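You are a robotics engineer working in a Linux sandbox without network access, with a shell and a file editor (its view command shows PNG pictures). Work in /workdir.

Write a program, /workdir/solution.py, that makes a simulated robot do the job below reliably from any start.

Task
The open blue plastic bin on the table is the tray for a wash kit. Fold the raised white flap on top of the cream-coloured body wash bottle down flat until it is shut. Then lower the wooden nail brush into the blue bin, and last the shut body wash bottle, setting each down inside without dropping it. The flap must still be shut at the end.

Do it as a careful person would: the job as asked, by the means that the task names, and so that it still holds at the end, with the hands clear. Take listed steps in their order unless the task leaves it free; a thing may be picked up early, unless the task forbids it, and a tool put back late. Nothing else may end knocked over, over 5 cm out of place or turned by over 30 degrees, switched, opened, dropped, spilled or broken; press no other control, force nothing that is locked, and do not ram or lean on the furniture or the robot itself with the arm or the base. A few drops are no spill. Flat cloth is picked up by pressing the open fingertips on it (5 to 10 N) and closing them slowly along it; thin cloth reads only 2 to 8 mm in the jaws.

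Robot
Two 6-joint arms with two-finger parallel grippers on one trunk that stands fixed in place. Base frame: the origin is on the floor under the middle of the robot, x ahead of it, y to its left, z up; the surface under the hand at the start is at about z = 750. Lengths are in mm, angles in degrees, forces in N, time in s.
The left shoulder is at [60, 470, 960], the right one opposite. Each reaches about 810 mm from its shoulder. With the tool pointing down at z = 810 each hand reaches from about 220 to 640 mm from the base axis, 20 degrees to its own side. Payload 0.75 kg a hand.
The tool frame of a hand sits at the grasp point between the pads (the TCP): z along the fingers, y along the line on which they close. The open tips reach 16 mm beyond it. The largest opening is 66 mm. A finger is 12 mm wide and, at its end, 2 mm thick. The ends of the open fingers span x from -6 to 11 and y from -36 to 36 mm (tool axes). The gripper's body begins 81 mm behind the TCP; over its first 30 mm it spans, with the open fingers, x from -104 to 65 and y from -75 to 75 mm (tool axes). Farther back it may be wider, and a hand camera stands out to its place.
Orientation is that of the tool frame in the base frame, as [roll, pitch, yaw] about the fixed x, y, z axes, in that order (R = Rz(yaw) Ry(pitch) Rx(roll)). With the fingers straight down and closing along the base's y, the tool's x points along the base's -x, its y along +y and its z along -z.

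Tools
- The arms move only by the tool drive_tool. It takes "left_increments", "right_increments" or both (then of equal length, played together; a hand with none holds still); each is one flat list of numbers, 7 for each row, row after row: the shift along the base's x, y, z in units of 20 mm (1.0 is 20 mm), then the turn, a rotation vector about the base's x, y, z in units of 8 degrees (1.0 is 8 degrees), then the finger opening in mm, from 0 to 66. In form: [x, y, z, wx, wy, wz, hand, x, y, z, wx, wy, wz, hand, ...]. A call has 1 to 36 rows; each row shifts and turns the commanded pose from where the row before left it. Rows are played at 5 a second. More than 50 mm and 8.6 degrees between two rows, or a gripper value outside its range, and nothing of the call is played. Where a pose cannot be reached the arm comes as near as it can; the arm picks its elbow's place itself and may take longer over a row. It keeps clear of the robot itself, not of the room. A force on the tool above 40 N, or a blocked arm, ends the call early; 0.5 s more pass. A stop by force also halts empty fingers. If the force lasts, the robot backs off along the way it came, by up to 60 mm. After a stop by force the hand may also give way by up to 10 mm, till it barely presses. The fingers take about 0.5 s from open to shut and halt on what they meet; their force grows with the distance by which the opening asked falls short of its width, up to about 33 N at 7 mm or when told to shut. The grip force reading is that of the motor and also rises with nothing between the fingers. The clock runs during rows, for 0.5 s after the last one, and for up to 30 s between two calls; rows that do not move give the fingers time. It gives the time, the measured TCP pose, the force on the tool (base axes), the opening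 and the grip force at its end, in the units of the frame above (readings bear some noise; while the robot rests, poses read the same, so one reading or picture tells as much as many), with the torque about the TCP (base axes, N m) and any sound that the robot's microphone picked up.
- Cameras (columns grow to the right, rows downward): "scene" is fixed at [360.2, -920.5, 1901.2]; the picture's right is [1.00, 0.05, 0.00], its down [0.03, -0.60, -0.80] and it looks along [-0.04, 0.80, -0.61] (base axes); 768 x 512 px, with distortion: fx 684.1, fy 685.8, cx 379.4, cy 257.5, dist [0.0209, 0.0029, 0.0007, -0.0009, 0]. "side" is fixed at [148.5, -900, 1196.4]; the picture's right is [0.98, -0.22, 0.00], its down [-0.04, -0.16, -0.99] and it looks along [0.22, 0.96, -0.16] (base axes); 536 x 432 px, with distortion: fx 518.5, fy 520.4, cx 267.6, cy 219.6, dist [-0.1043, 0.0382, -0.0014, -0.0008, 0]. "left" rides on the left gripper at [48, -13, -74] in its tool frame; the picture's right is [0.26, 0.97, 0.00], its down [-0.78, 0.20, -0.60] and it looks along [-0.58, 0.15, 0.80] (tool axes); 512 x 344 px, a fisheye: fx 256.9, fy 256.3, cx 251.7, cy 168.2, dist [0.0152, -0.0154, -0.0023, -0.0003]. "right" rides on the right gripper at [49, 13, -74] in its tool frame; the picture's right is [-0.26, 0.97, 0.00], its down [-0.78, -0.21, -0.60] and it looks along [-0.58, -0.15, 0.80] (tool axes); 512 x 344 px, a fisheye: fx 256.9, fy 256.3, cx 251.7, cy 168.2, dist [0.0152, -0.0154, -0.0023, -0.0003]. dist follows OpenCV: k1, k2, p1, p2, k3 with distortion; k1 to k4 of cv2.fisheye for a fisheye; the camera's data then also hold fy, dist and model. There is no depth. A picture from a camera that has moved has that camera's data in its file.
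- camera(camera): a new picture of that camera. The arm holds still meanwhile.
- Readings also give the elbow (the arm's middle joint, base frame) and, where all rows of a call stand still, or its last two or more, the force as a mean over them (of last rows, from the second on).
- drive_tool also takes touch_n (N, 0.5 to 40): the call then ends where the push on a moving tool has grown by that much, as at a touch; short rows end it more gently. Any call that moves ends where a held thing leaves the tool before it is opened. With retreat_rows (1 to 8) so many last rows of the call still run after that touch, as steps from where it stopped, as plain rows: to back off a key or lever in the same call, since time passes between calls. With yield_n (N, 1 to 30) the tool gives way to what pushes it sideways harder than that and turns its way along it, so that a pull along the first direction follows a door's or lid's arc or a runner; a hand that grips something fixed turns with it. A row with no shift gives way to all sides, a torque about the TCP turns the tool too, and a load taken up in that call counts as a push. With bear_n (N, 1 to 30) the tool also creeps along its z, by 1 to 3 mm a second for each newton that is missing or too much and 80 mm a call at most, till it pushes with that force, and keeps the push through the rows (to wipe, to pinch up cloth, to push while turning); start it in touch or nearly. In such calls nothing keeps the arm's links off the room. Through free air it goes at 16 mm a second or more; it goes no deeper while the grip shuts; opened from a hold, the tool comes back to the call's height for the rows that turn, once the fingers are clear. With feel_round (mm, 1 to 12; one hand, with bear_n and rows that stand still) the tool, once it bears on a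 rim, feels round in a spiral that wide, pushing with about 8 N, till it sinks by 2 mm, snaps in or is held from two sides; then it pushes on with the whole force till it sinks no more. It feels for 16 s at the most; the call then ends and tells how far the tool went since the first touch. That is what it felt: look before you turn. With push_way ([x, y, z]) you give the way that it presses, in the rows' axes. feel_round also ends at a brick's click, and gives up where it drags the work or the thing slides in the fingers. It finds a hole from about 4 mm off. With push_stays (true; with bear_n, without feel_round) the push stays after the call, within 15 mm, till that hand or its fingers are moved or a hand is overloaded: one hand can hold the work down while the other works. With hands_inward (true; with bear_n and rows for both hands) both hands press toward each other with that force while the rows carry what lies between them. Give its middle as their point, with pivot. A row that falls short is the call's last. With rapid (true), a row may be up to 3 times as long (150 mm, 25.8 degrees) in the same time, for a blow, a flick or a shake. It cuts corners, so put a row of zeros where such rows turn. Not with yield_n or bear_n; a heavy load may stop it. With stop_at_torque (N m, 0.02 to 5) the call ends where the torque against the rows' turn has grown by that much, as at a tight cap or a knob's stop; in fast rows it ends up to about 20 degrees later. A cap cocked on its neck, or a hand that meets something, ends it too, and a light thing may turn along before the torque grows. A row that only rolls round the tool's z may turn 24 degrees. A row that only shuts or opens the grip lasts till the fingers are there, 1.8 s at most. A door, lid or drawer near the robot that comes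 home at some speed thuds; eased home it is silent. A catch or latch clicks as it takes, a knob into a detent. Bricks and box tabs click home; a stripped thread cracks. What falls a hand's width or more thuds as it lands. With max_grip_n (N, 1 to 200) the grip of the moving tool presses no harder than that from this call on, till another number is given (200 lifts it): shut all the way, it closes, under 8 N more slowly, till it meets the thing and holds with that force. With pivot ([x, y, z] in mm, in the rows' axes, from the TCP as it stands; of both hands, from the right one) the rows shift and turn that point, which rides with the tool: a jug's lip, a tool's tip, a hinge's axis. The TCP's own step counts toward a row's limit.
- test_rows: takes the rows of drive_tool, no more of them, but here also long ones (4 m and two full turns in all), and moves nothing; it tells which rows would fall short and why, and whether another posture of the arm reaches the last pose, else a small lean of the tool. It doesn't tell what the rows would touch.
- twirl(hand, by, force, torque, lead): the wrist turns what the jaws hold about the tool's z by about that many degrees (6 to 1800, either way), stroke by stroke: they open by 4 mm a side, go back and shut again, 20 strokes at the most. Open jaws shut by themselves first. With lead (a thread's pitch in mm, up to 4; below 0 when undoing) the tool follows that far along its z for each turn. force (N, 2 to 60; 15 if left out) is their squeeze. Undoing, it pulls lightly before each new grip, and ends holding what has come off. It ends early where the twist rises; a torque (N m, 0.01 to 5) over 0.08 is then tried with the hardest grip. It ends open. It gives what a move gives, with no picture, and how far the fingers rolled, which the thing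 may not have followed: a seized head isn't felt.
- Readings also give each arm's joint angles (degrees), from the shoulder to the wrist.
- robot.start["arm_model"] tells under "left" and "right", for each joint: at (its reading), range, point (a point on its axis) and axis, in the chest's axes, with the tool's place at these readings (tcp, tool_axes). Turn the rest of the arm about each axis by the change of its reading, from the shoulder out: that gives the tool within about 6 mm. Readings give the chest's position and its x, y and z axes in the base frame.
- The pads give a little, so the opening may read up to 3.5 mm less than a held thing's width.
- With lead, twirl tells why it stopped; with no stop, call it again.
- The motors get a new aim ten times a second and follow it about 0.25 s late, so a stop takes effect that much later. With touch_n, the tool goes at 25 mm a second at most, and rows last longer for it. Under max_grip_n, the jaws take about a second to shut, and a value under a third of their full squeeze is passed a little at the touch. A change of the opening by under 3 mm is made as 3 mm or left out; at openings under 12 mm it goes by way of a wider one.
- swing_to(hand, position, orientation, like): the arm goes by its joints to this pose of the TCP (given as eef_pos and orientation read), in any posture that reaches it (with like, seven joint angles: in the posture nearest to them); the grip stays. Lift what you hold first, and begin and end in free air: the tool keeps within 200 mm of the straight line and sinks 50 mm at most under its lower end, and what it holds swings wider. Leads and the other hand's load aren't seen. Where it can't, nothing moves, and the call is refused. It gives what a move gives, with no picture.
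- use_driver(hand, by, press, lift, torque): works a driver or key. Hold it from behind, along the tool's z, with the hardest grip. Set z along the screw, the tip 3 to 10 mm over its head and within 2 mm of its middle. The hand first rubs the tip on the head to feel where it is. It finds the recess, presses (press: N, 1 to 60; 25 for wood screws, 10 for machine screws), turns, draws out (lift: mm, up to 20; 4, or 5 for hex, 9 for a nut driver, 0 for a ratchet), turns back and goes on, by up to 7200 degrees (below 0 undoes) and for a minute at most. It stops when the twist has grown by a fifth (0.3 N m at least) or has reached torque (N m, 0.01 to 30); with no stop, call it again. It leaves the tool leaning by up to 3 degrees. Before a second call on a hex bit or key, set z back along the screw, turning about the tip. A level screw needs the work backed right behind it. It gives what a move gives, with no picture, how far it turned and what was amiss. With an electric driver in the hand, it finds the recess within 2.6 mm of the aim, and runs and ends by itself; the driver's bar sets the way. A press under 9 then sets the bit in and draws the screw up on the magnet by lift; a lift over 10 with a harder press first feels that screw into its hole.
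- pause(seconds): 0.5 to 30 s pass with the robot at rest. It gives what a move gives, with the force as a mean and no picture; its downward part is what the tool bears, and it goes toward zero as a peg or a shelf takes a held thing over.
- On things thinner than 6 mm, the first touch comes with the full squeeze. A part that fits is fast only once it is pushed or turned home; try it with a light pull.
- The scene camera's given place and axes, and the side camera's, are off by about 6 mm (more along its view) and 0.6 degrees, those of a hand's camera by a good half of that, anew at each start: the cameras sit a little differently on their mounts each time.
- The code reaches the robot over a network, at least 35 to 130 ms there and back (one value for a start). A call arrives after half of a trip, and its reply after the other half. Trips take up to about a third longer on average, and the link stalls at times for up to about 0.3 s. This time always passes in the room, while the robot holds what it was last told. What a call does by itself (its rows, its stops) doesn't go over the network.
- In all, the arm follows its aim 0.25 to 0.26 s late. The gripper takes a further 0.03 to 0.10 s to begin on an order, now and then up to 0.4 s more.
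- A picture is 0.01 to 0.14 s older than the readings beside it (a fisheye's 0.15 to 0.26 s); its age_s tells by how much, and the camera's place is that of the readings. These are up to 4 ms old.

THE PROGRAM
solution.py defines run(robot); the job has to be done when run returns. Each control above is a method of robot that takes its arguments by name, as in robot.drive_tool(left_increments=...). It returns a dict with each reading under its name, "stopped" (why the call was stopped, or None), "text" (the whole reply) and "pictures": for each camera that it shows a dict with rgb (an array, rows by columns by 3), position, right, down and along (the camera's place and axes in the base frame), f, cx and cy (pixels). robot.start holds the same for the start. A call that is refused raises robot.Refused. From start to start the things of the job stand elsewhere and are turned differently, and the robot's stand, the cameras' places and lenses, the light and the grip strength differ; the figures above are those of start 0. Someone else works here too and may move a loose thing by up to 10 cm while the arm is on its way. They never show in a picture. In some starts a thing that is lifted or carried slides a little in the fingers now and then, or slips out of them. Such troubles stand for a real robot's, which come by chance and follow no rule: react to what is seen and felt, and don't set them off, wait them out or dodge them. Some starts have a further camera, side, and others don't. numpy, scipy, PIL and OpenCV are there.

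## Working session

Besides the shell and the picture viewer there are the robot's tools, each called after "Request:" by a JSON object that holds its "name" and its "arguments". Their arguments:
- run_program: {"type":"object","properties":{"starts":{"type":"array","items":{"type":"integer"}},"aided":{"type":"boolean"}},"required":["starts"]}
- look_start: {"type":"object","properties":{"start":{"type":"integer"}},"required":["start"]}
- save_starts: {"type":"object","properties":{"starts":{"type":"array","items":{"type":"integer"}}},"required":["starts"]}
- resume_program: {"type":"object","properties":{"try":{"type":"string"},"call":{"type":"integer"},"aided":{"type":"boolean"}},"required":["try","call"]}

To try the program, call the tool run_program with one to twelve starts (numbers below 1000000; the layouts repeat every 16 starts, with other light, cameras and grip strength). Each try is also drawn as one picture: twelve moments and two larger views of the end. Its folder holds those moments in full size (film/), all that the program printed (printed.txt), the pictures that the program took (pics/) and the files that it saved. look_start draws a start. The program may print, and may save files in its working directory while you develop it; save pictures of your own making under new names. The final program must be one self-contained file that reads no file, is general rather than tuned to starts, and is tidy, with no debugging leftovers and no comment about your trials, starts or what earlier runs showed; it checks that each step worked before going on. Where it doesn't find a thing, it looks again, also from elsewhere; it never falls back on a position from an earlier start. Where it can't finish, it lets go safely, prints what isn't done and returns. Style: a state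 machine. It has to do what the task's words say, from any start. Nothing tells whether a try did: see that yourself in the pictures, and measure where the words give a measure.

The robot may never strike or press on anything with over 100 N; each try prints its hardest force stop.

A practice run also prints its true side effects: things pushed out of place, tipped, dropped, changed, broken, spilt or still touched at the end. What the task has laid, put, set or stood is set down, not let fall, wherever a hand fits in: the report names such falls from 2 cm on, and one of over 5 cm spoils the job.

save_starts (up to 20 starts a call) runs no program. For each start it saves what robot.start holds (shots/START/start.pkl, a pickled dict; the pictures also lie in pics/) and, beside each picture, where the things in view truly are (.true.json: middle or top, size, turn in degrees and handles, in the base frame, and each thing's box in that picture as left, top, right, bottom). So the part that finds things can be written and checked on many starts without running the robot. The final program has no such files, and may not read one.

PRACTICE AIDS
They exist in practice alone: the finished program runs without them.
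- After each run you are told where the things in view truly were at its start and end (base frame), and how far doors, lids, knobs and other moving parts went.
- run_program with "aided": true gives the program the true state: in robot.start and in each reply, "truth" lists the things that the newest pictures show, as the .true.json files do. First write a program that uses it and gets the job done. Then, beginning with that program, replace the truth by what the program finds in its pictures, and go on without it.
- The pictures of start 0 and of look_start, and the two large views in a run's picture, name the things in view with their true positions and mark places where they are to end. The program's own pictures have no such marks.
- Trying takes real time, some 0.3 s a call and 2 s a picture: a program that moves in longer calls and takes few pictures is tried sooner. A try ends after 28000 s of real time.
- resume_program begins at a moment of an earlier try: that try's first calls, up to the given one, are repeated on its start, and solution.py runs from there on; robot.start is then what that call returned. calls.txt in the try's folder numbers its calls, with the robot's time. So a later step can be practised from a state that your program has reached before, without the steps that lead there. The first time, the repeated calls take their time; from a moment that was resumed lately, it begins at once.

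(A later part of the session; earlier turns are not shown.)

```bash
cd /workdir/dev; cat p1_geom.py p2_models.py p3_fit.py
```

```text
import copy
from dataclasses import dataclass, replace
from enum import Enum, auto

import cv2
import numpy as np
from scipy.spatial import ConvexHull
from scipy.spatial.transform import Rotation

UP = np.array([0.0, 0.0, 1.0])


def unit(v):
    v = np.asarray(v, float)
    return v / np.maximum(np.linalg.norm(v, axis=-1, keepdims=True), 1e-9)


def turn(rotvec):
    """Rotation matrix of a rotation vector in degrees."""
    return Rotation.from_rotvec(np.asarray(rotvec, float), degrees=True).as_matrix()


def turn_of(matrix):
    """Rotation vector, in degrees, of a rotation matrix."""
    return Rotation.from_matrix(matrix).as_rotvec(degrees=True)


def about(axis, angle):
    """Rotation matrices about a base axis (0, 1 or 2) for one angle in degrees or many."""
    cos, sin = np.cos(np.radians(angle)), np.sin(np.radians(angle))
    i, j = (axis + 1) % 3, (axis + 2) % 3
    matrix = np.zeros(np.shape(angle) + (3, 3))
    matrix[..., axis, axis] = 1
    matrix[..., i, i], matrix[..., i, j], matrix[..., j, i], matrix[..., j, j] = cos, -sin, sin, cos
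    return matrix


def spin(yaw):
    return about(2, yaw)


def wrap(angle, period=360.0):
    return (angle + period / 2) % period - period / 2


class Camera:
    """Lens model and pose of one picture; axes holds right, down and along as columns."""

    def __init__(self, picture):
        self.position = np.array(picture["position"], float)
        axes = np.column_stack([picture["right"], picture["down"], picture["along"]])
        self.axes = Rotation.from_matrix(axes).as_matrix()
        self.focal = np.array([picture["f"], picture.get("fy", picture["f"])], float)
        self.centre = np.array([picture["cx"], picture["cy"]], float)
        self.dist = np.zeros(5)
        given = np.array(picture.get("dist", []), float)
        self.dist[:len(given)] = given
        self.fisheye = picture.get("model") == "fisheye"

    def project(self, points):
        """Pixels of base-frame points; points outside the lens's field land far off."""
        p = (np.asarray(points, float) - self.position) @ self.axes
        k = self.dist
        if self.fisheye:
            r = np.maximum(np.hypot(p[..., 0], p[..., 1]), 1e-9)
            t = np.minimum(np.arctan2(r, p[..., 2]), 1.6)
            s = t * t
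            q = p[..., :2] * (t * (1 + s * (k[0] + s * (k[1] + s * (k[2] + s * k[3])))) / r)[..., None]
        else:
            q = p[..., :2] / np.maximum(p[..., 2:], 1.0)
            x, y = q[..., 0], q[..., 1]
            s = np.minimum(x * x + y * y, 1.5)
            g = 1 + s * (k[0] + s * (k[1] + s * k[4]))
            q = np.stack([x * g + 2 * k[2] * x * y + k[3] * (s + 2 * x * x),
                          y * g + 2 * k[3] * x * y + k[2] * (s + 2 * y * y)], -1)
        return np.clip(q * self.focal + self.centre, -4000, 4000)

    def rays(self, pixels):
        """Unit directions, in the base frame, through the given pixels."""
        pixels = np.asarray(pixels, float).reshape(-1, 1, 2)
        matrix = np.array([[self.focal[0], 0, self.centre[0]], [0, self.focal[1], self.centre[1]], [0, 0, 1]])
        if self.fisheye:
            q = cv2.fisheye.undistortPoints(pixels, matrix, self.dist[:4])
        else:
            q = cv2.undistortPoints(pixels, matrix, self.dist)
        q = q.reshape(-1, 2)
        return unit(np.column_stack([q, np.ones(len(q))]) @ self.axes.T)

    def on_level(self, pixels, z):
        """Where the rays through the pixels meet the level plane at height z."""
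        rays = self.rays(pixels)
        return self.position + rays * ((z - self.position[2]) / np.minimum(rays[:, 2], -1e-3))[:, None]


# ---------------------------------------------------------------- shapes of the things

TABLE_Z = 750.0

# Height, half width and half thickness of the bottle's body. The hinge lies on its +y side.
BOTTLE_PROFILE = [(0, 31, 18), (4, 34, 21), (24, 34.5, 21.3), (63, 30.8, 19.8), (95, 34, 21.4),
                  (120, 33.8, 21), (135, 26.7, 18.5), (157, 16.5, 16.5)]
CAP_RADIUS, CAP_BOTTOM, CAP_TOP, FLAP_TOP = 19.2, 157.0, 175.0, 185.5
HINGE = np.array([0.0, 19.0, 177.0])
BRUSH_HALF_LENGTH, BRUSH_HALF_WIDTH, WOOD_BOTTOM, BRUSH_HEIGHT = 47.2, 17.8, 14.0, 34.0
# The bin's length runs along its y; the cut-out end is at -y.
BIN_HALF_WIDTH, BIN_HALF_LENGTH, BIN_HEIGHT, BIN_LOW_END, BIN_LIP, BIN_FLOOR = 74.4, 117.2, 125.0, 66.0, 11.0, 4.0


def oval(half_x, half_y, z, power=2.0, count=28):
    t = np.linspace(0, 2 * np.pi, count, endpoint=False)
    c, s = np.cos(t), np.sin(t)
    return np.column_stack([half_x * np.sign(c) * np.abs(c) ** (2 / power),
                            half_y * np.sign(s) * np.abs(s) ** (2 / power), np.full(count, float(z))])


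def rounded_rectangle(half_x, half_y, radius, z):
    return np.array([[sx * (half_x - radius + radius * np.cos(t)), sy * (half_y - radius + radius * np.sin(t)), z]
                     for sx in (-1, 1) for sy in (-1, 1) for t in np.linspace(0, np.pi / 2, 5)])


def block(xs, ys, zs):
    return np.array([[x, y, z] for x in xs for y in ys for z in zs], float)


def swing_flap(points, angle):
    """Points of the shut flap, in the bottle's frame, once it stands open by the angle."""
    return (np.asarray(points, float) - HINGE) @ turn([-angle, 0, 0]).T + HINGE


def bottle_parts(flap):
    """Convex pieces of the bottle; the flap is the last one."""
    rings = [oval(a, b, z, 2.0 if a == b else 2.6) for z, a, b in BOTTLE_PROFILE]
    parts = [np.vstack(pair) for pair in zip(rings, rings[1:])]
    parts.append(np.vstack([oval(CAP_RADIUS, CAP_RADIUS, z) for z in (CAP_BOTTOM, CAP_TOP)]))
    lid = np.vstack([oval(CAP_RADIUS, CAP_RADIUS, z) for z in (CAP_TOP + 1, FLAP_TOP)])
    return parts + [swing_flap(lid, flap)]


def brush_parts():
    """The brush's wooden block; its dark bristles hardly show."""
    levels = ((2, WOOD_BOTTOM), (0, WOOD_BOTTOM + 2), (0, BRUSH_HEIGHT - 4.4), (1.3, BRUSH_HEIGHT - 1.3),
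              (4.4, BRUSH_HEIGHT))
    return [np.vstack([rounded_rectangle(BRUSH_HALF_LENGTH - inset, BRUSH_HALF_WIDTH - inset, 12 - inset, z)
                       for inset, z in levels])]


def bin_parts():
    """Convex pieces whose union has the bin's silhouette."""
    def ring(z):
        taper = 3.6 * (1 - z / BIN_HEIGHT)
        return rounded_rectangle(BIN_HALF_WIDTH - taper, BIN_HALF_LENGTH - taper, 3, z)

    shell = np.vstack([ring(0), ring(BIN_HEIGHT)])
    walls = [shell[shell[:, 1] > 0], shell[shell[:, 0] > 0], shell[shell[:, 0] < 0]]
    lips = [block((side * (BIN_HALF_WIDTH - BIN_LIP), side * (BIN_HALF_WIDTH - 3)),
                  (1 - BIN_HALF_LENGTH, 4 - BIN_HALF_LENGTH), (BIN_LOW_END, BIN_HEIGHT)) for side in (-1, 1)]
    return [np.vstack([ring(0), ring(BIN_LOW_END)])] + walls + lips


def bin_rim():
    """Points on the outer top edge of each wall, each with the edge's direction, clockwise from above."""
    corners = np.array([[-1, -1, 1], [-1, 1, 1], [1, 1, 1], [1, -1, 1]]) * [BIN_HALF_WIDTH, BIN_HALF_LENGTH, BIN_HEIGHT]
    low_end = np.array([[1, -1, 1], [-1, -1, 1]]) * [BIN_HALF_WIDTH - BIN_LIP, BIN_HALF_LENGTH - 1.7, BIN_LOW_END]
    return np.array([(a + (b - a) * share, unit(b - a)) for a, b in [*zip(corners, corners[1:]), low_end]
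                     for share in np.linspace(0.02, 0.98, 28)])


BIN_RIM = bin_rim()
RIGID_PARTS = {"brush": brush_parts(), "bin": bin_parts()}

# How a thing may rest: the turn from its own frame, and then the shift that lays it on its support.
RESTS = {
    "upright": (np.eye(3), np.zeros(3)),
    "lying": (turn([90, 0, 0]), np.array([0.0, 80.0, 21.3])),
    "on its back": (turn([180, 0, 0]), np.array([0.0, 0.0, BRUSH_HEIGHT])),
    "on its side": (turn([90, 0, 0]), np.array([0.0, (WOOD_BOTTOM + BRUSH_HEIGHT) / 2, BRUSH_HALF_WIDTH])),
}


@dataclass
class Thing:
    """A thing resting at foot, the point of its support under its middle."""
    name: str
    foot: np.ndarray
    yaw: float = 0.0
    rest: str = "upright"
    flap: float = 0.0

    def to_base(self, points):
        """Points given in the thing's own frame, in the base frame."""
        rotation, shift = RESTS[self.rest]
        return (np.asarray(points, float) @ rotation.T + shift) @ spin(self.yaw).T + self.foot

    def to_own(self, points):
        rotation, shift = RESTS[self.rest]
        return ((np.asarray(points, float) - self.foot) @ spin(self.yaw) - shift) @ rotation

    def parts(self):
        own = bottle_parts(self.flap) if self.name == "bottle" else RIGID_PARTS[self.name]
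        return [self.to_base(part) for part in own]


def screens(other, thing, eye):
    """The parts of another thing that may hide the thing from the eye."""
    if other.name == "bin" and inside_bin(other, thing.foot):
        xs, ys = (-BIN_HALF_WIDTH, BIN_HALF_WIDTH), (-BIN_HALF_LENGTH, BIN_HALF_LENGTH)
        x, y, _ = other.to_own(eye)
        walls = [block([np.clip(x, *xs)], ys, (0, BIN_HEIGHT))] * int(abs(x) > xs[1])
        walls += [block(xs, [np.clip(y, *ys)], (0, BIN_HEIGHT if y > 0 else BIN_LOW_END))] * int(abs(y) > ys[1])
        return [other.to_base(wall) for wall in walls]
    if thing.name == "bin" and inside_bin(thing, other.foot):
        return other.parts() if other.name == "bottle" else []
    return other.parts() if np.linalg.norm(other.foot - eye) < np.linalg.norm(thing.foot - eye) else []


def inside_bin(tray, point):
    return bool((np.abs(tray.to_own(point)[:2]) < [BIN_HALF_WIDTH - 8, BIN_HALF_LENGTH - 8]).all())


def finger_hulls(opening):
    """The two fingers as convex point sets in the tool frame."""
    hulls = []
    for side in (-1, 1):
        slices = [block(xs, (side * (opening / 2 + inner), side * (opening / 2 + outer)), (z,))
                  for z, xs, inner, outer in ((16, (-4, 8), 0, 3), (-45, (-24, 27), 3, 27),
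                                              (-60, (-29, 31), 5, 28), (-78, (-22, 22), 7, 28))]
        hulls.append(np.vstack(slices))
    return hulls


# ---------------------------------------------------------------- fitting shapes to pictures

FINE = (5, 4, 3, 3, 2, 2)  # how many pixels from the outline borders are sought, step by step


def ramp(value, zero, one):
    return np.clip((value - zero) / (one - zero), 0.0, 1.0)


def tints(image):
    """How red and how blue each pixel is beside its green."""
    logs = np.log(image + 8)
    return logs[..., ::2] - logs[..., 1:2]


def colour_match(image, cast, name):
    """How well each pixel's colour suits the named thing, from 0 to 1."""
    (red, blue), light = np.moveaxis(tints(image) - cast, -1, 0), image[..., 1]
    if name == "bin":
        return ramp(blue, 0.18, 0.38) * ramp(red, -0.05, -0.2)
    if name == "brush":
        return ramp(red, -0.04, 0.03) * ramp(red, 0.45, 0.33) * ramp(blue, -0.1, -0.22) * ramp(light, 50, 100)
    white = ramp(red, -0.3, -0.17) * ramp(red, 0.19, 0.09) * ramp(blue, -0.42, -0.28) * ramp(blue, 0.3, 0.16)
    cream = ramp(blue - red, 0.16, 0.02)
    return white * (0.5 + 0.5 * cream) * ramp(light, 35, 85)


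def sample(image, pixels):
    """Interpolated values of an image at a 2-D array of pixel positions."""
    pixels = pixels.astype(np.float32)
    return cv2.remap(image, pixels[..., 0], pixels[..., 1], cv2.INTER_LINEAR, borderMode=cv2.BORDER_CONSTANT)


def outline(parts, eye, count):
    """Points on the silhouette of a union of convex parts, their outward directions and parts."""
    ahead = unit(np.mean([unit(part - eye).mean(0) for part in parts], 0))
    across = unit(np.cross(ahead, np.eye(3)[np.argmin(np.abs(ahead))]))
    frame = np.column_stack([across, np.cross(ahead, across), ahead])

    def flat(points):
        local = unit(points - eye) @ frame
        return local[:, :2] / np.maximum(local[:, 2:], 0.05)

    loops = []
    for part in parts:
        loop = part[cv2.convexHull((flat(part) * 1000).astype(np.float32), returnPoints=False)[:, 0]]
        loop = np.vstack([loop, loop[:1]])
        loops.append((loop, flat(loop), np.linalg.norm(np.diff(unit(loop - eye), axis=0), axis=1)))
    rays = unit(np.vstack(parts) - eye)
    step = 2.8 * np.linalg.norm(np.ptp(rays, axis=0)) / count
    points, normals = [], []
    for loop, _, lengths in loops:
        ends = np.r_[0, np.cumsum(lengths)]
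        along = np.arange(step / 2, ends[-1], step)
        k = np.searchsorted(ends, along) - 1
        edge = loop[k + 1] - loop[k]
        here = loop[k] + edge * ((along - ends[k]) / lengths[k])[:, None]
        points.append(here)
        normals.append(unit(np.cross(edge, here - eye)))
    owners = np.repeat(np.arange(len(parts)), [len(p) for p in points])
    points, normals = np.vstack(points), np.vstack(normals)
    beyond = flat(points + 0.3 * normals)
    keep = np.ones(len(points), bool)
    for _, corners, _ in loops:
        edge = np.diff(corners, axis=0)
        gap = beyond[:, None] - corners[:-1]
        keep &= (edge[:, 0] * gap[..., 1] - edge[:, 1] * gap[..., 0] < 0).any(1)
    return points[keep], normals[keep], owners[keep]


class View(Camera):
    """A picture with its camera.

    A hand's camera is thought to be turned by lean (give or take doubt) about the pivot, and to be higher by rise.
    """

    def __init__(self, picture, pivot=None, lean=np.zeros(3), rise=0.0, doubt=0.3):
        super().__init__(picture)
        self.image = cv2.GaussianBlur(np.asarray(picture["rgb"], np.float32), (0, 0), 0.8)
        self.clear = np.ones(self.image.shape[:2], np.float32)
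        self.clear[:2] = self.clear[-2:] = self.clear[:, :2] = self.clear[:, -2:] = 0
        self.fixed = pivot is None
        self.pivot = self.position if self.fixed else pivot
        self.lean, self.rise, self.doubt = lean, rise, doubt
        self.least_share = 0.5  # so much of a thing's outline is expected to be in view
        self.matches = {}
        # A view of the whole room is about grey on average, which tells the camera's colour cast.
        self.cast = 0.7 * (np.median(tints(self.image), axis=(0, 1)) - [-0.09, 0.04]) if self.fixed else np.zeros(2)
        if self.fisheye:
            rows, columns = np.indices(self.clear.shape)
            self.clear[np.hypot(columns - self.centre[0], rows - self.centre[1]) > 1.02 * self.focal[0]] = 0

    def guess(self, thing):
        return Fit(thing, self.lean, self.rise)

    def silhouette(self, parts):
        mask = np.zeros(self.clear.shape, np.uint8)
        for part in parts:
            cv2.fillConvexPoly(mask, cv2.convexHull(np.round(self.project(part)).astype(np.int32)), 1)
        return mask

    def hide(self, parts, margin):
        """Mark the pixels covered by these parts as telling nothing."""
        grown = cv2.dilate(self.silhouette(parts), np.ones((2 * margin + 1,) * 2, np.uint8))
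        self.clear = self.clear * (grown == 0)

    def match(self, name):
        if name not in self.matches:
            self.matches[name] = colour_match(self.image, self.cast, name).astype(np.float32)
        return self.matches[name]

    def edges(self, name, pixels, normals, reach):
        """Offset along each normal to the likeliest border of the thing, its evidence, and whether it is in view."""
        offsets = np.arange(-reach - 5, reach + 6.0)
        lines = pixels[:, None] + offsets[:, None] * normals[:, None]
        sideways = normals[:, None, ::-1] * [1, -1]
        colours = sum(sample(self.image, lines + k * sideways) for k in (-1, 0, 1)) / 3
        match, clear = sample(self.match(name), lines), sample(self.clear, lines)

        def at(array, shift):
            return array[:, 5 + shift:len(offsets) - 5 + shift]

        def step(shift):
            return np.linalg.norm(at(colours, shift - 1) - at(colours, shift + 1), axis=-1)

        before, strength, after = step(-1), step(0), step(1)
        inside = np.maximum(at(match, -2), (at(match, -3) + at(match, -5)) / 2)
        outside = (at(match, 3) + at(match, 4)) / 2
        evidence = (strength >= before) * (strength > after) * strength / (strength + 18)
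        # Where the bin's rim has a wall beyond it, its outer edge is the one that darkens outward.
        inner_edge = (name == "bin") * (at(colours, 1) > at(colours, -1))[..., 2]
        evidence *= (0.1 + 0.9 * inside) * (1 - (0.4 + 0.5 * inner_edge) * outside) * (at(clear, -3) * at(clear, 3) > 0.9)
        offsets = offsets[5:-5]
        best = np.argmax(evidence / (1 + (offsets / reach) ** 2), axis=1)
        pick = np.arange(len(best)), best
        fraction = 0.5 * (after - before)[pick] / np.maximum((2 * strength - before - after)[pick], 1e-3)
        seen = clear[:, reach + 2] * clear[:, reach + 8] > 0.9
        return offsets[best] + np.clip(fraction, -0.5, 0.5), evidence[pick] * seen, seen


@dataclass
class Fit:
    """A thing as found in one view. The camera truly is turned by lean about its pivot and higher by rise."""
    thing: Thing
    lean: np.ndarray
    rise: float = 0.0
    score: float = 0.0
    shown: float = 0.0


def as_read(view, fit, points):
    """True points, moved to where the camera's given pose has to look for them."""
    return (points - view.pivot - fit.rise * UP) @ turn(fit.lean) + view.pivot


def trace(view, fit, reach):
    """The thing's expected outline in the view, with the borders found beside it."""
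    thing, parts = fit.thing, fit.thing.parts()
    eye = turn(fit.lean) @ (view.position - view.pivot) + view.pivot + fit.rise * UP
    points, outward, owners = outline(parts, eye, 150)
    on_flap = owners == len(parts) - 1
    if thing.name == "bin":
        # A wall seen edge-on mirrors the table, so its foot does not show; the rim always does.
        heights = points[:, 2] - thing.foot[2]
        on_rim = (np.abs(heights[:, None] - [BIN_LOW_END, BIN_HEIGHT]) < 0.1).any(1)
        keep = ~on_rim & ((heights > 3) | (np.abs(outward[:, 2]) > 0.13))
        points = np.vstack([points[keep], thing.to_base(BIN_RIM[:, 0])])
        across = unit(np.cross(BIN_RIM[:, 1] @ spin(thing.yaw).T, points[-len(BIN_RIM):] - eye))
        outward, on_flap = np.vstack([outward[keep], across]), np.zeros(len(points), bool)
    pixels = view.project(as_read(view, fit, points))
    normals = unit(view.project(as_read(view, fit, points + 0.5 * outward)) - pixels)
    return (as_read(view, fit, points), pixels, normals, on_flap) + view.edges(thing.name, pixels, normals, reach)


def refine(view, fit, reaches):
    """Draw the outline onto the picture's borders by moving the thing and correcting the camera."""
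    first_flap = fit.thing.flap
    flap_spread = 12.0 if fit.thing.name == "bottle" and fit.thing.rest == "upright" else 0.01
    # Unknowns: x, y, yaw, flap, the camera's lean about x and y, its rise, and glare that widens the outline.
    stiffness = 1 / np.array([100, 100, 60, flap_spread, view.doubt, view.doubt, 3.5, 0.3]) ** 2
    glare, degree = 0.0, np.pi / 180
    for reach in reaches:
        thing = fit.thing
        points, pixels, normals, on_flap, offsets, evidence, _ = trace(view, fit, reach)
        x_axis, y_axis = np.eye(3)[:2]
        motions = [x_axis, y_axis, degree * np.cross(UP, points - as_read(view, fit, thing.foot)),
                   degree * on_flap[:, None] * np.cross(points - as_read(view, fit, thing.to_base(HINGE)),
                                                        spin(thing.yaw)[:, 0]),
                   degree * np.cross(points - view.pivot, x_axis), degree * np.cross(points - view.pivot, y_axis), -UP]
        slopes = [((view.project(points + 0.1 * motion) - pixels) * normals).sum(1) * 10 for motion in motions]
        jacobian = np.column_stack(slopes + [np.ones(len(points))])
        strain = np.array([0, 0, 0, thing.flap - first_flap, *(fit.lean - view.lean)[:2], fit.rise - view.rise, glare])
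        change = np.zeros(8)
        for _ in range(4):
            misfit = (offsets - glare - jacobian @ change) / (0.4 * reach)
            weighted = jacobian.T * (evidence / (1 + misfit ** 2) ** 2 / (1 + (reach / 3) ** 2))
            change = np.linalg.solve(weighted @ jacobian + np.diag(stiffness),
                                     weighted @ (offsets - glare) - stiffness * strain)
        glare += change[7]
        moved = replace(thing, foot=thing.foot + [*change[:2], 0], yaw=wrap(thing.yaw + change[2]),
                        flap=float(np.clip(thing.flap + change[3], 0, 150)))
        fit = Fit(moved, fit.lean + [*change[4:6], 0], fit.rise + change[6])
    points, pixels, _, _, offsets, evidence, seen = trace(view, fit, 3)
    fit.shown = float(seen.mean())
    agreement = (evidence * np.exp(-0.4 * (offsets - glare) ** 2)).sum() / max(seen.sum(), view.least_share * len(seen))
    inside = view.silhouette([as_read(view, fit, part) for part in fit.thing.parts()]) * view.clear > 0
    fit.score = float(agreement * ramp(view.match(fit.thing.name)[inside].mean(), 0.15, 0.55)) if inside.any() else 0.0
    return fit


def likely_places(view, model, middle, half_size, count):
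    """Places in a square round middle where the model would cover pixels of its colour, and little more."""
    cell, margin = 4.0, 48
    inner, outer = [], []
    for part in replace(model, foot=np.zeros(3), yaw=0.0).parts():
        centre = part.mean(0)
        spokes = (part - centre)[::max(1, len(part) // (8 if model.name == "bottle" else 24)) | 1]
        inner += [centre + spokes * 0.85, centre + spokes * 0.4]
        outer += [centre + spokes + gap * unit(spokes * [1, 1, 0]) for gap in (12, 30)]
    probes = np.vstack(inner + outer)
    weights = np.repeat([1.0, -0.5 if model.name == "bin" else -0.85], len(probes) // 2) * 2 / len(probes)
    levels = np.round(probes[:, 2] / 8).astype(int)
    size = int(2 * half_size / cell)
    axis = (np.arange(size + 2 * margin) - margin) * cell - half_size
    grid = np.stack(np.meshgrid(middle[0] + axis, middle[1] + axis, [model.foot[2]], indexing="ij"), -1)[:, :, 0]
    support = view.match(model.name) * view.clear
    maps = {level: sample(support, view.project(as_read(view, view.guess(model), grid + 8 * level * UP)))
            for level in set(levels)}
    yaws = np.arange(0, 180 if model.name == "brush" else 360, 15)
    scores = np.zeros((len(yaws), size, size), np.float32)
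    for score, yaw in zip(scores, yaws):
        cells = np.round((probes @ spin(yaw).T)[:, :2] / cell).astype(int) + margin
        for (i, j), level, weight in zip(cells, levels, weights.tolist()):
            score += weight * maps[level][i:i + size, j:j + size]
    grid = grid[margin:-margin, margin:-margin]
    best, places = scores.max(0) * in_work_area(grid), []
    floor = max(0.3 * best.max(), 0.05)
    while len(places) < count and best.max() > floor:
        i, j = np.unravel_index(np.argmax(best), best.shape)
        best[max(i - 10, 0):i + 11, max(j - 10, 0):j + 11] = 0
        places.append(replace(model, foot=grid[i, j], yaw=float(yaws[np.argmax(scores[:, i, j])])))
    return places


def in_work_area(points):
    """Whether points lie in front of the robot and about within an arm's reach."""
    return (points[..., 0] > 120) & (np.hypot(points[..., 0] - 60, np.abs(points[..., 1]) - 470) < 900)


def find(view, models, middle, half_size):
    """Fits of the models in a square round middle, best first, each at another place."""
    rough = (7, 6, 4, 3) if view.fixed else (14, 10, 7, 5, 4)
    fits = [refine(view, view.guess(place), rough) for model in models
            for place in likely_places(view, model, middle, half_size, 10 if half_size > 200 else 3)]
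    for thing in [fit.thing for fit in best_apart(fits)[:2]]:
        if thing.rest == "upright" and thing.name != "brush":
            for flap in {model.flap for model in models}:
                for extra in range(0, 360 if flap or thing.name == "bin" else 180, 45 if thing.name == "bottle" else 30):
                    turned = replace(thing, yaw=thing.yaw + extra, flap=flap)
                    fits.append(refine(view, view.guess(turned), (2 * rough[0],) + rough))
    fits.sort(key=lambda fit: -fit.score)
    return best_apart([refine(view, fit, FINE) for fit in fits[:4] + best_apart(fits)[1:3]])


def best_apart(fits):
    """The fits, best first, without those that a better one stands close to."""
    kept = []
    for fit in sorted(fits, key=lambda fit: -fit.score):
        if all(np.linalg.norm(fit.thing.foot - other.thing.foot) > 50 for other in kept):
            kept.append(fit)
    return kept


def track(view, thing):
    """The fit of a thing that is thought to be about where it was."""
    fits = [refine(view, view.guess(thing), reaches + FINE) for reaches in ((20, 14, 10, 7), (8,))]
    return max(fits, key=lambda fit: fit.score)
```

```bash
cd /workdir/dev; cat p4_arm.py
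```

```text
# ---------------------------------------------------------------- arms

SHOULDERS = {"left": np.array([60.0, 470.0, 960.0]), "right": np.array([60.0, -470.0, 960.0])}
UPPER_ARM, FOREARM, HAND, UPPER_ARM_BEND = 305.9, 300.0, 199.7, 11.31
EASY_STRETCH, FULL_STRETCH = 562.0, 590.0  # of the wrist from the shoulder
JOINT_RANGES = np.array([[-120, 120], [-100, 68], [5, 175], [-110, 110], [14, 122], [-168, 168]])
WIDE_OPEN = 66.0
FREE_HEIGHT = TABLE_Z + 265.0  # from here up the empty hand passes over everything


class Setback(Exception):
    """A step did not work out; the state machine decides what comes next."""


class Slipped(Setback):
    """The held thing has left the fingers."""


def attitude(heading, pitch=0.0, roll=0.0):
    """Tool rotation with the fingers down, swung toward the heading by pitch and to its left by roll."""
    return spin(heading) @ about(0, roll) @ about(1, -np.asarray(pitch)) @ np.diag([-1.0, 1.0, -1.0])


def tool_pose(side, joints):
    """Position and rotation of the tool at the joint angles."""
    waist = spin(joints[0])
    forearm = waist @ about(1, joints[1] + joints[2])
    rotation = forearm @ spin(joints[3]) @ about(1, joints[4]) @ spin(joints[5])
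    return elbow_at(side, joints) + FOREARM * forearm[:, 2] + HAND * rotation[:, 2], rotation


def elbow_at(side, joints):
    return SHOULDERS[side] + UPPER_ARM * (spin(joints[..., 0]) @ about(1, joints[..., 1] + UPPER_ARM_BEND))[..., 2]


def joints_for(side, position, rotation):
    """Elbow-up joint angles for one or many tool poses, and how far the wrist is from the shoulder."""
    wrist = position - HAND * rotation[..., 2] - SHOULDERS[side]
    stretch = np.linalg.norm(wrist, axis=-1)
    span = np.clip(stretch, 100.0, UPPER_ARM + FOREARM - 3)
    waist = np.degrees(np.arctan2(wrist[..., 1], wrist[..., 0]))
    slope = np.degrees(np.arccos(wrist[..., 2] / stretch))
    lift = np.degrees(np.arccos((UPPER_ARM ** 2 + span ** 2 - FOREARM ** 2) / (2 * UPPER_ARM * span)))
    bend = np.degrees(np.arccos((span ** 2 - UPPER_ARM ** 2 - FOREARM ** 2) / (2 * UPPER_ARM * FOREARM)))
    rest = np.swapaxes(spin(waist) @ about(1, slope - lift + bend), -1, -2) @ rotation
    wrist_joints = np.degrees([np.arctan2(rest[..., 1, 2], rest[..., 0, 2]), np.arccos(np.clip(rest[..., 2, 2], -1, 1)),
                               np.arctan2(rest[..., 2, 1], -rest[..., 2, 0])])
    return np.stack([waist, slope - lift - UPPER_ARM_BEND, bend + UPPER_ARM_BEND, *wrist_joints], -1), stretch


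class Arm:
    """One arm. Poses are level ones: the readings, corrected by the lean and rise that its camera has shown."""

    def __init__(self, robot, side):
        self.robot, self.side, self.shoulder = robot, side, SHOULDERS[side]
        self.opening = WIDE_OPEN
        self.held_width, self.load = None, []
        self.clicks = 0
        self.slack = np.zeros(6)
        self.waist_lean, self.rise, self.doubt = np.zeros(3), 0.0, 3.5
        self.read(robot.start)
        self.aim = self.rotation
        self.first_picture = robot.start["pictures"][side], self.read_position, self.read_rotation

    def read(self, reply):
        side = self.side
        self.read_position = np.array(reply[f"{side}_eef_pos"], float)
        self.read_rotation = Rotation.from_euler("xyz", reply[f"{side}_orientation"], degrees=True).as_matrix()
        self.joints = np.delete(reply[f"{side}_joint angles"], 2) * ([-1, 1, 1, -1, 1, -1] if side == "left" else 1.0)
        self.width = reply[f"{side}_gripper_width"]

    @property
    def lean(self):
        return spin(self.joints[0]) @ self.waist_lean

    @property
    def position(self):
        return self.read_position + self.rise * UP

    @property
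    def rotation(self):
        return turn(self.lean) @ self.read_rotation

    def learn(self, fit):
        """Take over a fit's corrections. The upright bottle shows the lean best; after it, no other thing counts."""
        telling = fit.thing.name == "bottle" and fit.thing.rest == "upright" and fit.shown > 0.65
        if telling or self.doubt > 1:
            self.waist_lean = spin(-self.joints[0]) @ fit.lean
            self.doubt = 1.0 if telling else 2.5
        self.rise = fit.rise

    def bearing(self, point):
        """Direction from the shoulder to the point, in degrees."""
        return np.degrees(np.arctan2(*(point - self.shoulder)[1::-1]))

    def distance(self, point):
        return np.linalg.norm((point - self.shoulder)[..., :2], axis=-1)

    def unlean(self, position, rotation):
        """The tool rotation to be read when it truly has the given one."""
        return turn(-spin(self.bearing(position.reshape(-1, 3).mean(0))) @ self.waist_lean) @ rotation

    def solve(self, position, rotation):
        return joints_for(self.side, position - self.rise * UP, self.unlean(position, rotation))

    def raised(self, position, rotation, height):
        """The position lifted to at least the height, and drawn toward the shoulder where the reach demands it."""
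        lift = np.maximum(height - position[..., 2], 0.0)[..., None] * UP
        wrist = position - self.rise * UP - HAND * self.unlean(position, rotation)[..., 2] - self.shoulder
        stretch = np.clip(np.linalg.norm(wrist, axis=-1), EASY_STRETCH, FULL_STRETCH - 1)
        allowed = np.sqrt(np.maximum(stretch ** 2 - (wrist + lift)[..., 2] ** 2, 1.0))
        excess = np.maximum(np.linalg.norm(wrist[..., :2], axis=-1) - allowed, 0.0)
        return position + lift - excess[..., None] * unit(wrist * [1, 1, 0])

    def drive(self, steps):
        """Play (shift, turn) steps and one of rest; tells whether all were played."""
        rows = [[*(shift / 20), *(rotvec / 8), self.opening] for shift, rotvec in steps] + [[0] * 6 + [self.opening]]
        for first in range(0, len(rows), 36):
            reply = self.robot.drive_tool(**{f"{self.side}_increments": np.ravel(rows[first:first + 36]).tolist()})
            self.read(reply)
            self.clicks += any(line.startswith("heard") and "click" in line for line in reply["text"].splitlines())
            if self.held_width is not None and self.width < 0.5 * self.held_width:
                self.held_width, self.load = None, []
                raise Slipped("the thing has slipped out of the fingers")
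            if reply["stopped"]:
                return False
        return True

    def shift(self, offset):
        """Move the commanded pose by the offset, whatever the joints make of it."""
        count = int(np.linalg.norm(offset) / 12) + 1
        return self.drive([(np.asarray(offset, float) / count, np.zeros(3))] * count)

    def set_opening(self, opening):
        changed = opening != self.opening
        self.opening, self.held_width, self.load = opening, None, []
        if changed:
            self.drive([(np.zeros(3), np.zeros(3))])

    def follow(self, poses, pace=30.0):
        """Pass through the poses. Friction alone may stop a stretched arm; it then goes on more slowly."""
        for attempt in range(10):
            before = self.position
            if self.play(poses, 8.0 if attempt else pace):
                return
            stretched = self.solve(self.position, self.rotation)[1] > EASY_STRETCH - 20
            if attempt and not (stretched and np.linalg.norm(self.position - before) > 2):
                break
            left = np.linalg.norm(poses[-1][0] - self.position)
            poses = [pose for pose in poses[:-1] if np.linalg.norm(poses[-1][0] - pose[0]) < left - 10] + poses[-1:]
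        raise Setback("the arm is held up")

    def play(self, poses, pace):
        """Pass through the poses joint by joint, leading each joint by the play that its friction gives it."""
        start, joints, slack = self.joints, self.joints, self.slack
        aims, self.aim = [joints + slack], poses[-1][1]
        for position, rotation in poses:
            goal = self.solve(position, rotation)[0]
            play = np.array([0.13, self.distance(position) / 520, 0.35, 0.35, 0.2, 0.15])
            slack = np.where(np.abs(goal - joints) > 0.15, np.sign(goal - joints) * play, slack)
            aims += [joints + slack + 0.1 * (goal - joints), goal + slack]
            joints = goal
        played = self.drive([step for pair in zip(aims, aims[1:]) for step in self.steps_between(*pair, pace)])
        moved = self.joints - start
        carried = np.clip(self.slack + aims[-1] - aims[0] - moved, -play, play)
        self.slack = np.where(np.abs(moved) > 0.35, slack, carried)
        return played

    def steps_between(self, first, last, pace):
        count = int(abs(last[2] - first[2]) / (3 if min(first[2], last[2]) < 60 else 12)) + 1
        while True:
            poses = [tool_pose(self.side, joints) for joints in np.linspace(first, last, count + 1)]
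            steps = [(b[0] - a[0], turn_of(b[1] @ a[1].T)) for a, b in zip(poses, poses[1:])]
            longest = max(max(np.linalg.norm(shift) / pace, np.linalg.norm(rotvec) / 8) for shift, rotvec in steps)
            if longest <= 1:
                return steps
            count = max(count + 1, int(count * longest))

    def move(self, position, rotation, tolerance=2.5, pace=20.0):
        """Go straight to a nearby pose and correct until the readings agree."""
        for _ in range(5):
            count = int(np.linalg.norm(position - self.position) / 35) + 1
            self.follow([(point, rotation) for point in np.linspace(self.position, position, count + 1)[1:]], pace)
            miss = np.linalg.norm(position - self.position)
            if miss < tolerance:
                return
        if miss > tolerance + 8:
            raise Setback("the hand cannot get to its place")

    def column(self, position, rotation, height):
        """Poses from the given one straight up to the height."""
        count = int(max(height - position[2], 0) / 45) + 1
        return [(self.raised(position, rotation, z), rotation) for z in np.linspace(position[2], height, count + 1)[1:]]

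    def lift(self, height):
        if self.position[2] < height - 8:
            self.follow(self.column(self.position, self.aim, height), 20.0)
        if self.position[2] < height - 25:
            raise Setback("the hand cannot rise")

    def travel(self, position, rotation, height, tolerance=6.0):
        """Go to a pose by way of the given height."""
        self.lift(height)
        above = self.column(position, rotation, height)[::-1]
        self.follow(above[:1])
        if position[2] < height:
            if np.linalg.norm(self.position - above[0][0]) > 8:
                self.move(*above[0], tolerance=8.0)
            self.follow(above[1:] + [(position, rotation)], 20.0)
        if np.linalg.norm(self.position - position) > tolerance:
            self.move(position, rotation, tolerance)

    def park(self):
        home = self.shoulder * [1, 0.85, 1] + [220, 0, 160]
        if np.linalg.norm(self.position - home) > 50:
            self.travel(home, attitude(0), FREE_HEIGHT, tolerance=40.0)

    def press_down(self, farthest, hardest, done=lambda: False):
        """Go down in small steps until the command is hardest mm past what stops the hand; tells how far past it is."""
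        start, lead = self.position, 0.0
        while lead < hardest and start[2] - self.position[2] < farthest and not done():
            before = self.position
            drift = (start - before) * [0.5, 0.5, 0]
            played = self.shift(drift - 4 * UP)
            sunk = before[2] - self.position[2]
            lead = 0.0 if sunk > 3.2 and lead < 5 else max(lead + 4 - sunk, 0.0)
            if not played:
                break
        return lead

    def view_of(self, picture, position, rotation):
        """A picture taken at this pose of the tool, with the fingers and their load masked as they are now."""
        view = View(picture, position, self.lean, self.rise, self.doubt)
        view.hide([hull @ rotation.T + position for hull in finger_hulls(self.width)], 4)
        view.hide([part @ rotation.T + position for part in self.load], 10)
        if self.load:
            view.least_share = 0.25
        return view

    def view(self):
        picture = self.robot.camera(camera=self.side)["pictures"][self.side]
        return self.view_of(picture, self.read_position, self.read_rotation)

    def field_of_view(self):
        """A function that tells by how many pixels points of the tool frame lie inside the picture's free part."""
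        _, position, rotation = self.first_picture
        view = self.view_of(*self.first_picture)
        free = np.pad(view.clear > 0, 200).astype(np.uint8)
        depth = cv2.distanceTransform(free, cv2.DIST_L2, 3) - cv2.distanceTransform(1 - free, cv2.DIST_L2, 3)
        last = np.array(depth.shape[::-1]) - 1
        return lambda points: sample(depth, np.clip(view.project(points @ rotation.T + position) + 200, 0, last))
```

```bash
cd /workdir/dev; cat p5_plan.py
```

```text
# ---------------------------------------------------------------- choosing poses

TIP_LENGTH, BACK_OFF = 16.0, 65.0
UNFIT = 45.0  # a plan that costs more is out of reach or too tight


def edge_points(xs, ys, zs, spacing=16.0):
    """Points along the edges of a box."""
    axes = [np.linspace(low, high, int(np.ceil((high - low) / spacing)) + 1) for low, high in (xs, ys, zs)]
    points = block(*axes)
    return points[((points == [xs[0], ys[0], zs[0]]) | (points == [xs[1], ys[1], zs[1]])).sum(1) >= 2]


def body_points(side):
    """The gripper's rail, cameras and motor, in the tool frame."""
    seat = -13 if side == "left" else 13
    return np.vstack([edge_points((-28, 30), (-75, 75), (-100, -75), 25.0),
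                      edge_points((40, 65), (seat - 12, seat + 12), (-95, -65), 30.0),
                      edge_points((-108, -50), (-27, 27), (-140, -100), 20.0),
                      edge_points((-30, 30), (-30, 30), (-215, -120), 32.0)])


BODY_POINTS = {side: body_points(side) for side in SHOULDERS}
GRIPPER_CORNERS = np.array([[0, 0, 16], [0, -75, -90], [0, 75, -90], [65, 0, -80], [-108, 0, -120], [0, 0, -215]], float)
FINGER_POINTS = np.vstack([block((-half_x, half_x), (-half_y, half_y), (z,))
                           for z, half_x, half_y in ((16, 7, 36), (-4, 13, 44), (-24, 20, 52), (-45, 27, 60), (-60, 31, 61))])


def one(poses):
    """The first of many poses."""
    return poses[0][0], poses[1][0]


def posed(points, positions, rotations):
    """Points of the tool frame in the base frame, for each of many poses."""
    return positions[:, None] + points @ np.swapaxes(rotations, 1, 2)


def prisms(thing, entered=False):
    """The thing as upright boxes: x, y, yaw, half sizes and top. A bin to be entered is a pit between thick walls."""
    if thing.name == "bin" and entered:
        x, y, far = BIN_HALF_WIDTH - 3, BIN_HALF_LENGTH - 3, 300.0
        gate = BIN_HALF_WIDTH - BIN_LIP
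        boxes = [((x, far), (-far, far), BIN_HEIGHT), ((-far, -x), (-far, far), BIN_HEIGHT),
                 ((-far, far), (y - 8, far), BIN_HEIGHT), ((-far, far), (-far, -y), BIN_LOW_END),
                 ((gate, far), (-far, -y), BIN_HEIGHT), ((-far, -gate), (-far, -y), BIN_HEIGHT)]
    else:
        parts = replace(thing, foot=np.zeros(3), yaw=0.0).parts()
        groups = [parts[:-3], parts[-3:]] if thing.name == "bottle" else [parts]
        boxes = [(*zip(points.min(0)[:2], points.max(0)[:2]), points[:, 2].max()) for points in map(np.vstack, groups)]
    return [[*(thing.foot + spin(thing.yaw) @ [np.mean(xs), np.mean(ys), 0])[:2], thing.yaw,
             np.ptp(xs) / 2, np.ptp(ys) / 2, thing.foot[2] + top] for xs, ys, top in boxes]


class Room:
    """What is known of the room: upright boxes for the things and for the feet of the robot's arms,
    and a zone between the robot and the things that can hold no wall."""

    def __init__(self, things, visited, entered=False):
        feet = [[*shoulder[:2], 0, 70, 70, shoulder[2]] for shoulder in SHOULDERS.values()]
        self.boxes = np.array(feet + [prism for thing in things for prism in prisms(thing, entered)], np.float32)
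        corners = [block((-150, 250), (-570, 570), (0,))] + [part for thing in things + visited for part in thing.parts()]
        self.bounds = ConvexHull(np.vstack(corners)[:, :2]).equations

    def clearance(self, clouds):
        """The least gap between each cloud of points and the boxes; below zero where they overlap."""
        x, y, z = np.moveaxis(clouds.astype(np.float32), -1, 0).copy()
        least = np.full(len(clouds), np.inf)
        for centre_x, centre_y, yaw, half_x, half_y, top in self.boxes:
            cos, sin = np.cos(np.radians(yaw)), np.sin(np.radians(yaw))
            across = np.abs((x - centre_x) * cos + (y - centre_y) * sin) - half_x
            along = np.abs((y - centre_y) * cos - (x - centre_x) * sin) - half_y
            least = np.minimum(least, np.maximum(np.maximum(across, along), z - top).min(-1))
        return least

    def overhang(self, positions, rotations):
        """How far the gripper reaches out of the zone, for each pose."""
        return (posed(GRIPPER_CORNERS, positions, rotations)[..., :2] @ self.bounds[:, :2].T + self.bounds[:, 2]).max((1, 2))


def over(value, limit, scale):
    """A cost that grows once the value passes the limit."""
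    return (np.maximum(value - limit, 0) / scale) ** 2


def under(value, limit, scale):
    return over(limit, value, scale)


def reach_cost(arm, positions, rotations):
    """Cost of the postures for tool poses: mild for a long reach or a twisted wrist, steep past the limits."""
    joints, stretch = arm.solve(positions, rotations)
    cost = over(stretch, 545, 17) + (joints[:, 3] / 50) ** 2 + (joints[:, 5] / 250) ** 2
    limits = over(joints, JOINT_RANGES[:, 1], 0.5) + under(joints, JOINT_RANGES[:, 0], 0.5)
    return cost + over(np.abs(joints[:, 5]), 145, 20) + over(stretch, FULL_STRETCH - 4, 1.0) + limits.sum(1)


def room_cost(arm, positions, rotations, room, height, load=None):
    """Cost of tight room for the arm and its load, at the poses and on the way up from them to the height."""
    body = posed(BODY_POINTS[arm.side], positions, rotations)
    wrists, elbows = positions - HAND * rotations[..., 2], elbow_at(arm.side, arm.solve(positions, rotations)[0])
    forearms = np.linspace(wrists, (wrists + elbows) / 2, 7, axis=1) - 28 * UP
    clouds = [posed(FINGER_POINTS, positions, rotations), body, forearms]
    clouds = np.concatenate(clouds + ([] if load is None else [posed(load, positions, rotations)]), 1)
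    gaps = room.clearance(clouds)
    for share in (0.25, 0.5, 0.75, 1.0):
        way = arm.raised(positions, rotations, positions[:, 2] + share * (height - positions[:, 2])) - positions
        drawn = np.linalg.norm(way[:, :2], axis=1) > 1
        gaps[drawn] = np.minimum(gaps[drawn], room.clearance(clouds[drawn] + way[drawn, None]))
    joints = arm.solve(positions + way, rotations)[0]
    cost = under(gaps, 26, 7) + under(gaps, 7, 1.0) + over(joints[:, 4], JOINT_RANGES[4, 1], 0.5)
    return cost + under(body[..., 2].min(1), TABLE_Z + 95, 20) + over(room.overhang(positions, rotations), 50, 30)


def minimise(cost, ranges, guess=None):
    """The least costly values within the ranges, and that cost: random trials, narrowed round the best ones."""
    random = np.random.default_rng(0)
    low, high = np.array(ranges, float).T
    points = random.uniform(low, high, (300 * len(low), len(low))) if guess is None else np.clip([guess], low, high)
    costs = cost(points)
    for keep, spread in zip(np.geomspace(40, 2, 16).astype(int), np.geomspace(0.15, 0.006, 16)):
        best = np.argsort(costs)[:keep]
        steps = random.normal(size=(400 // len(best), len(best), len(low))) * spread * np.minimum(high - low, 120)
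        trials = np.clip(points[best] + steps * (random.random(steps.shape) < 0.6), low, high)
        scores = np.vstack([cost(trials.reshape(-1, len(low))).reshape(len(trials), -1), costs[best]])
        trials = np.concatenate([trials, points[None, best]])
        points, costs = trials[scores.argmin(0), np.arange(len(best))], scores.min(0)
    return points[np.argmin(costs)], float(costs.min())


def look_pose(arm, things, room, margin, lowest, wish, over_point=None):
    """A tool pose above lowest that shows the things with a margin in mm, turned little from the wished rotation.

    With over_point, the hand keeps close above that point.
    """
    clouds = [thing.to_base(BIN_RIM[[0, 27, 56, 83] * 4 + [14, 42, 70], 0]) if thing.name == "bin" else np.vstack(thing.parts())
              for thing in things]
    points = np.vstack([cloud[::len(cloud) // 24 | 1] for cloud in clouds])
    points = points + margin * unit((points - things[0].foot) * [1, 1, 0])
    inside = arm.field_of_view()
    middle, roam = (things[0].foot, 150.0) if over_point is None else (over_point, 60.0)
    tilt = 6.0 if len(arm.load) > 1 else 22.0  # the bottle is carried about upright

    def poses(values):
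        return middle * [1, 1, 0] + values[:, 3:], turn(values[:, :3] * [1, 1, 0]) @ spin(values[:, 2]) @ wish

    def cost(values):
        positions, rotations = poses(values)
        hidden = ramp(inside((points - positions[:, None]) @ rotations), 14, -30).mean(1)
        strays = (values - [0, 0, 0, 0, 0, lowest]) / [tilt, tilt, 25, roam, roam, 60]
        return ((strays ** 2).sum(1) + (25 if arm.load else 60) * hidden + reach_cost(arm, positions, rotations)
                + over(room.overhang(positions, rotations), 25, 12))

    values, least = minimise(cost, [(-60, 60), (-60, 60), (-180, 180), (-300, 300), (-300, 300), (lowest, lowest + 200)])
    if least > 2 * UNFIT:
        raise Setback("there is no place to look from")
    return one(poses(values[None]))


def sweep_poses(bottle, angles, stance):
    """Tool poses at which the tip of the finger behind the flap carries it along, for the flap's angles.

    A stance is a half turn of the hand (0 or 1), its pitch, and how far its fingers point to the bottle's front.
    """
    flip, pitch, roll = np.asarray(stance).T
    sign = np.where(flip > 0.5, -1.0, 1.0)
    rotations = attitude(bottle.yaw + 90 * (1 - sign), pitch, -sign * roll)
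    behind = sign[..., None] * rotations[..., 1] * WIDE_OPEN / 2 + TIP_LENGTH * rotations[..., 2]
    poses = []
    for angle in angles:
        # While the flap leans back the pad meets its top edge; from there on the tip bears on its face.
        edge = swing_flap([0, -CAP_RADIUS, FLAP_TOP], angle) - 11 * UP
        tip = edge if angle > 90 else swing_flap([0, -8, FLAP_TOP], angle)
        poses.append((bottle.to_base(tip) - behind, rotations))
    return poses


def plan_sweep(arm, bottle, others):
    """The least costly stance for folding the flap, and its cost."""
    room = Room(others, [bottle])

    def cost(stances):
        poses = sweep_poses(bottle, (135, 80, 10), stances)
        reach = np.max([reach_cost(arm, positions + 10 * UP, rotations) for positions, rotations in poses], 0)
        leaning = (stances[:, 1] / 20) ** 2 + (stances[:, 2] / np.where(stances[:, 2] < 0, 3, 14)) ** 2
        return reach + leaning + room_cost(arm, *poses[0], room, FREE_HEIGHT)

    return minimise(cost, [(0, 1), (-40, 40), (-7, 30)])


class Transfer:
    """Costs and poses for one arm that takes a thing to a site: the bin, or a spot on the table.

    A grip is the hand's heading on the thing, its pitch, its offset along that heading, and its roll.
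    A drop is the thing's place and yaw in the site's frame, and the hand's roll and added pitch there.
    """

    def __init__(self, arm, thing, others, site):
        self.arm, self.thing, self.others, self.site = arm, thing, others, site
        brush, in_bin = thing.name == "brush", site.name == "bin"
        self.grip_ranges = [(-90, 270), (-10, 45), (-10, 26), (-30, 30)] if brush else [(-90, 270), (0, 70), (0, 0), (0, 0)]
        self.drop_ranges = ([(-30, 30), (-75, 75), (-90, 270)] if in_bin else [(0, 0)] * 3) + \
                           ([(-35, 35), (-15, 15)] if brush else [(0, 0), (0, 0)])
        self.floor = site.foot[2] + (BIN_FLOOR if in_bin else 0.0)
        points = np.vstack(replace(thing, foot=np.zeros(3), yaw=0.0).parts())
        low, high = points.min(0), points.max(0)
        self.outline = edge_points((low[0], high[0]), (low[1], high[1]), (0, min(high[2], 120.0)), 48.0)
        self.grip_height = CAP_BOTTOM + 12.5 if not brush else 21.0 if thing.rest == "on its back" else 31.0
        tops = [prism[5] for other in others for prism in prisms(other)] + [TABLE_Z + BIN_HEIGHT]
        self.height = max(tops) + self.grip_height + (45 if brush else 28)
        self.around_pick, self.around_site = Room(others, [thing]), Room(others, [thing, site], in_bin)

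    def hold(self, grips):
        """The hand's heading and place in the thing's level frame."""
        headings = 180 * np.round(grips[:, 0] / 180) if self.thing.name == "brush" else grips[:, 0]
        return headings, spin(headings)[..., 0] * grips[:, 2:3] + self.grip_height * UP

    def pick_poses(self, grips):
        headings, places = self.hold(grips)
        thing = self.thing
        return thing.foot + places @ spin(thing.yaw).T, attitude(thing.yaw + headings, grips[:, 1], grips[:, 3])

    def approach_poses(self, grips):
        """Poses short of the grips from which the camera has the whole thing in view."""
        positions, rotations = self.pick_poses(grips)
        return positions - BACK_OFF * rotations[..., 2] + (grips[:, 2:3] + 6) * rotations[..., 0], rotations

    def in_hand(self, points, grips):
        """Points of the thing's level frame in the tool frame, for each grip."""
        headings, places = self.hold(grips)
        return (points - places[:, None]) @ attitude(headings, grips[:, 1])

    def drop_poses(self, grips, drops):
        headings = self.site.yaw + drops[:, 2] + self.hold(grips)[0]
        rotations = attitude(headings, grips[:, 1] + drops[:, 4], drops[:, 3])
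        hanging = self.in_hand(self.outline, grips) @ np.swapaxes(rotations, 1, 2)
        positions = self.site.to_base(drops[:, :3] * [1, 1, 0]) - hanging.mean(1)
        positions[:, 2] = self.floor - hanging[..., 2].min(1)
        return positions, rotations

    def dropped(self, drop):
        """The thing as it will rest."""
        foot = self.site.to_base([*drop[:2], self.floor - self.site.foot[2]])
        return replace(self.thing, foot=foot, yaw=wrap(self.site.yaw + drop[2]))

    def pick_cost(self, grips):
        positions, rotations = self.pick_poses(grips)
        heading, pitch, offset, roll = grips.T
        cost = (pitch / 30) ** 2 + (offset / 24) ** 2 + (roll / 11) ** 2 + over(np.abs(roll), 14, 3)
        cost += reach_cost(self.arm, positions, rotations)
        if self.thing.name == "bottle":
            # The flap's tab would catch in a finger, and a steep grip blinds the camera.
            cost += over(np.abs(wrap(heading + 90, 180)), 10, 14) + over(np.abs(wrap(heading + 90, 180)), 30, 1.5)
            cost += over(pitch, 35, 7) + over(self.arm.solve(positions, rotations)[1], EASY_STRETCH, 4)
        return cost + np.maximum(room_cost(self.arm, positions, rotations, self.around_pick, self.height),
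                                 room_cost(self.arm, *self.approach_poses(grips), self.around_pick, FREE_HEIGHT))

    def drop_cost(self, grips, drops):
        positions, rotations = self.drop_poses(grips, drops)
        cost = (drops[:, 3] / 16) ** 2 + (drops[:, 4] / 7) ** 2 + reach_cost(self.arm, positions, rotations)
        if self.site.name == "bin":
            # The brush is best laid toward the bin's low end, and the bottle stood in the other half.
            cost += ((drops[:, 1] + 50) / 60) ** 2 if self.thing.name == "brush" else ((drops[:, 1] - 40) / 90) ** 2
        load = self.in_hand(self.outline, grips)
        return cost + room_cost(self.arm, positions, rotations, self.around_site, self.height, load)

    def plan(self):
        """The best grip and drop, and their cost."""
        values, cost = minimise(lambda v: self.pick_cost(v[:, :4]) + self.drop_cost(v[:, :4], v[:, 4:]),
                                self.grip_ranges + self.drop_ranges)
        return values[:4], values[4:], cost

    def plan_drop(self, grip, guess=None):
        """The best drop for a given grip, and its cost."""
        return minimise(lambda drops: self.drop_cost(np.tile(grip, (len(drops), 1)), drops), self.drop_ranges, guess)


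def best_transfer(arms, thing, others, site):
    """The least costly transfer by any of the arms, with its grip, drop and cost."""
    near = [arm for arm in arms if max(arm.distance(thing.foot), arm.distance(site.foot)) < 800] or arms[:1]
    plans = [(transfer, *transfer.plan()) for transfer in (Transfer(arm, thing, others, site) for arm in near)]
    return min(plans, key=lambda plan: plan[3])


def bare_spots(view, things, arms):
    """Spots of bare table that both arms reach, best first. The table is known to extend between the things."""
    axes = np.arange(180.0, 700, 20), np.arange(-300.0, 301, 20), [TABLE_Z]
    feet = np.float32([thing.foot[:2] for thing in things])
    spots = np.array([spot for spot in block(*axes) if cv2.pointPolygonTest(feet, tuple(spot[:2]), True) > -25])
    if not len(spots):
        return []
    patches = spots[:, None] + np.vstack([oval(radius, radius, 0, count=radius // 2) for radius in range(10, 91, 10)])
    grey = np.log(view.image.mean(-1) + 20)
    slopes = np.hypot(cv2.Sobel(grey, -1, 1, 0), cv2.Sobel(grey, -1, 0, 1)) / 8
    busy = np.percentile(sample(slopes, view.project(patches)), 96, axis=1)
    costs = (np.max([arm.distance(spots) for arm in arms], 0) / 20 + over(busy, 0.04, 0.015)
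             + under(Room(things, []).clearance(spots[:, None]), 110, 15))
    best = []
    for spot in spots[np.argsort(costs)[:len(spots) // 4 + 1]]:
        if all(np.linalg.norm(spot - other) > 55 for other in best):
            best.append(spot)
    return best[:2]
```

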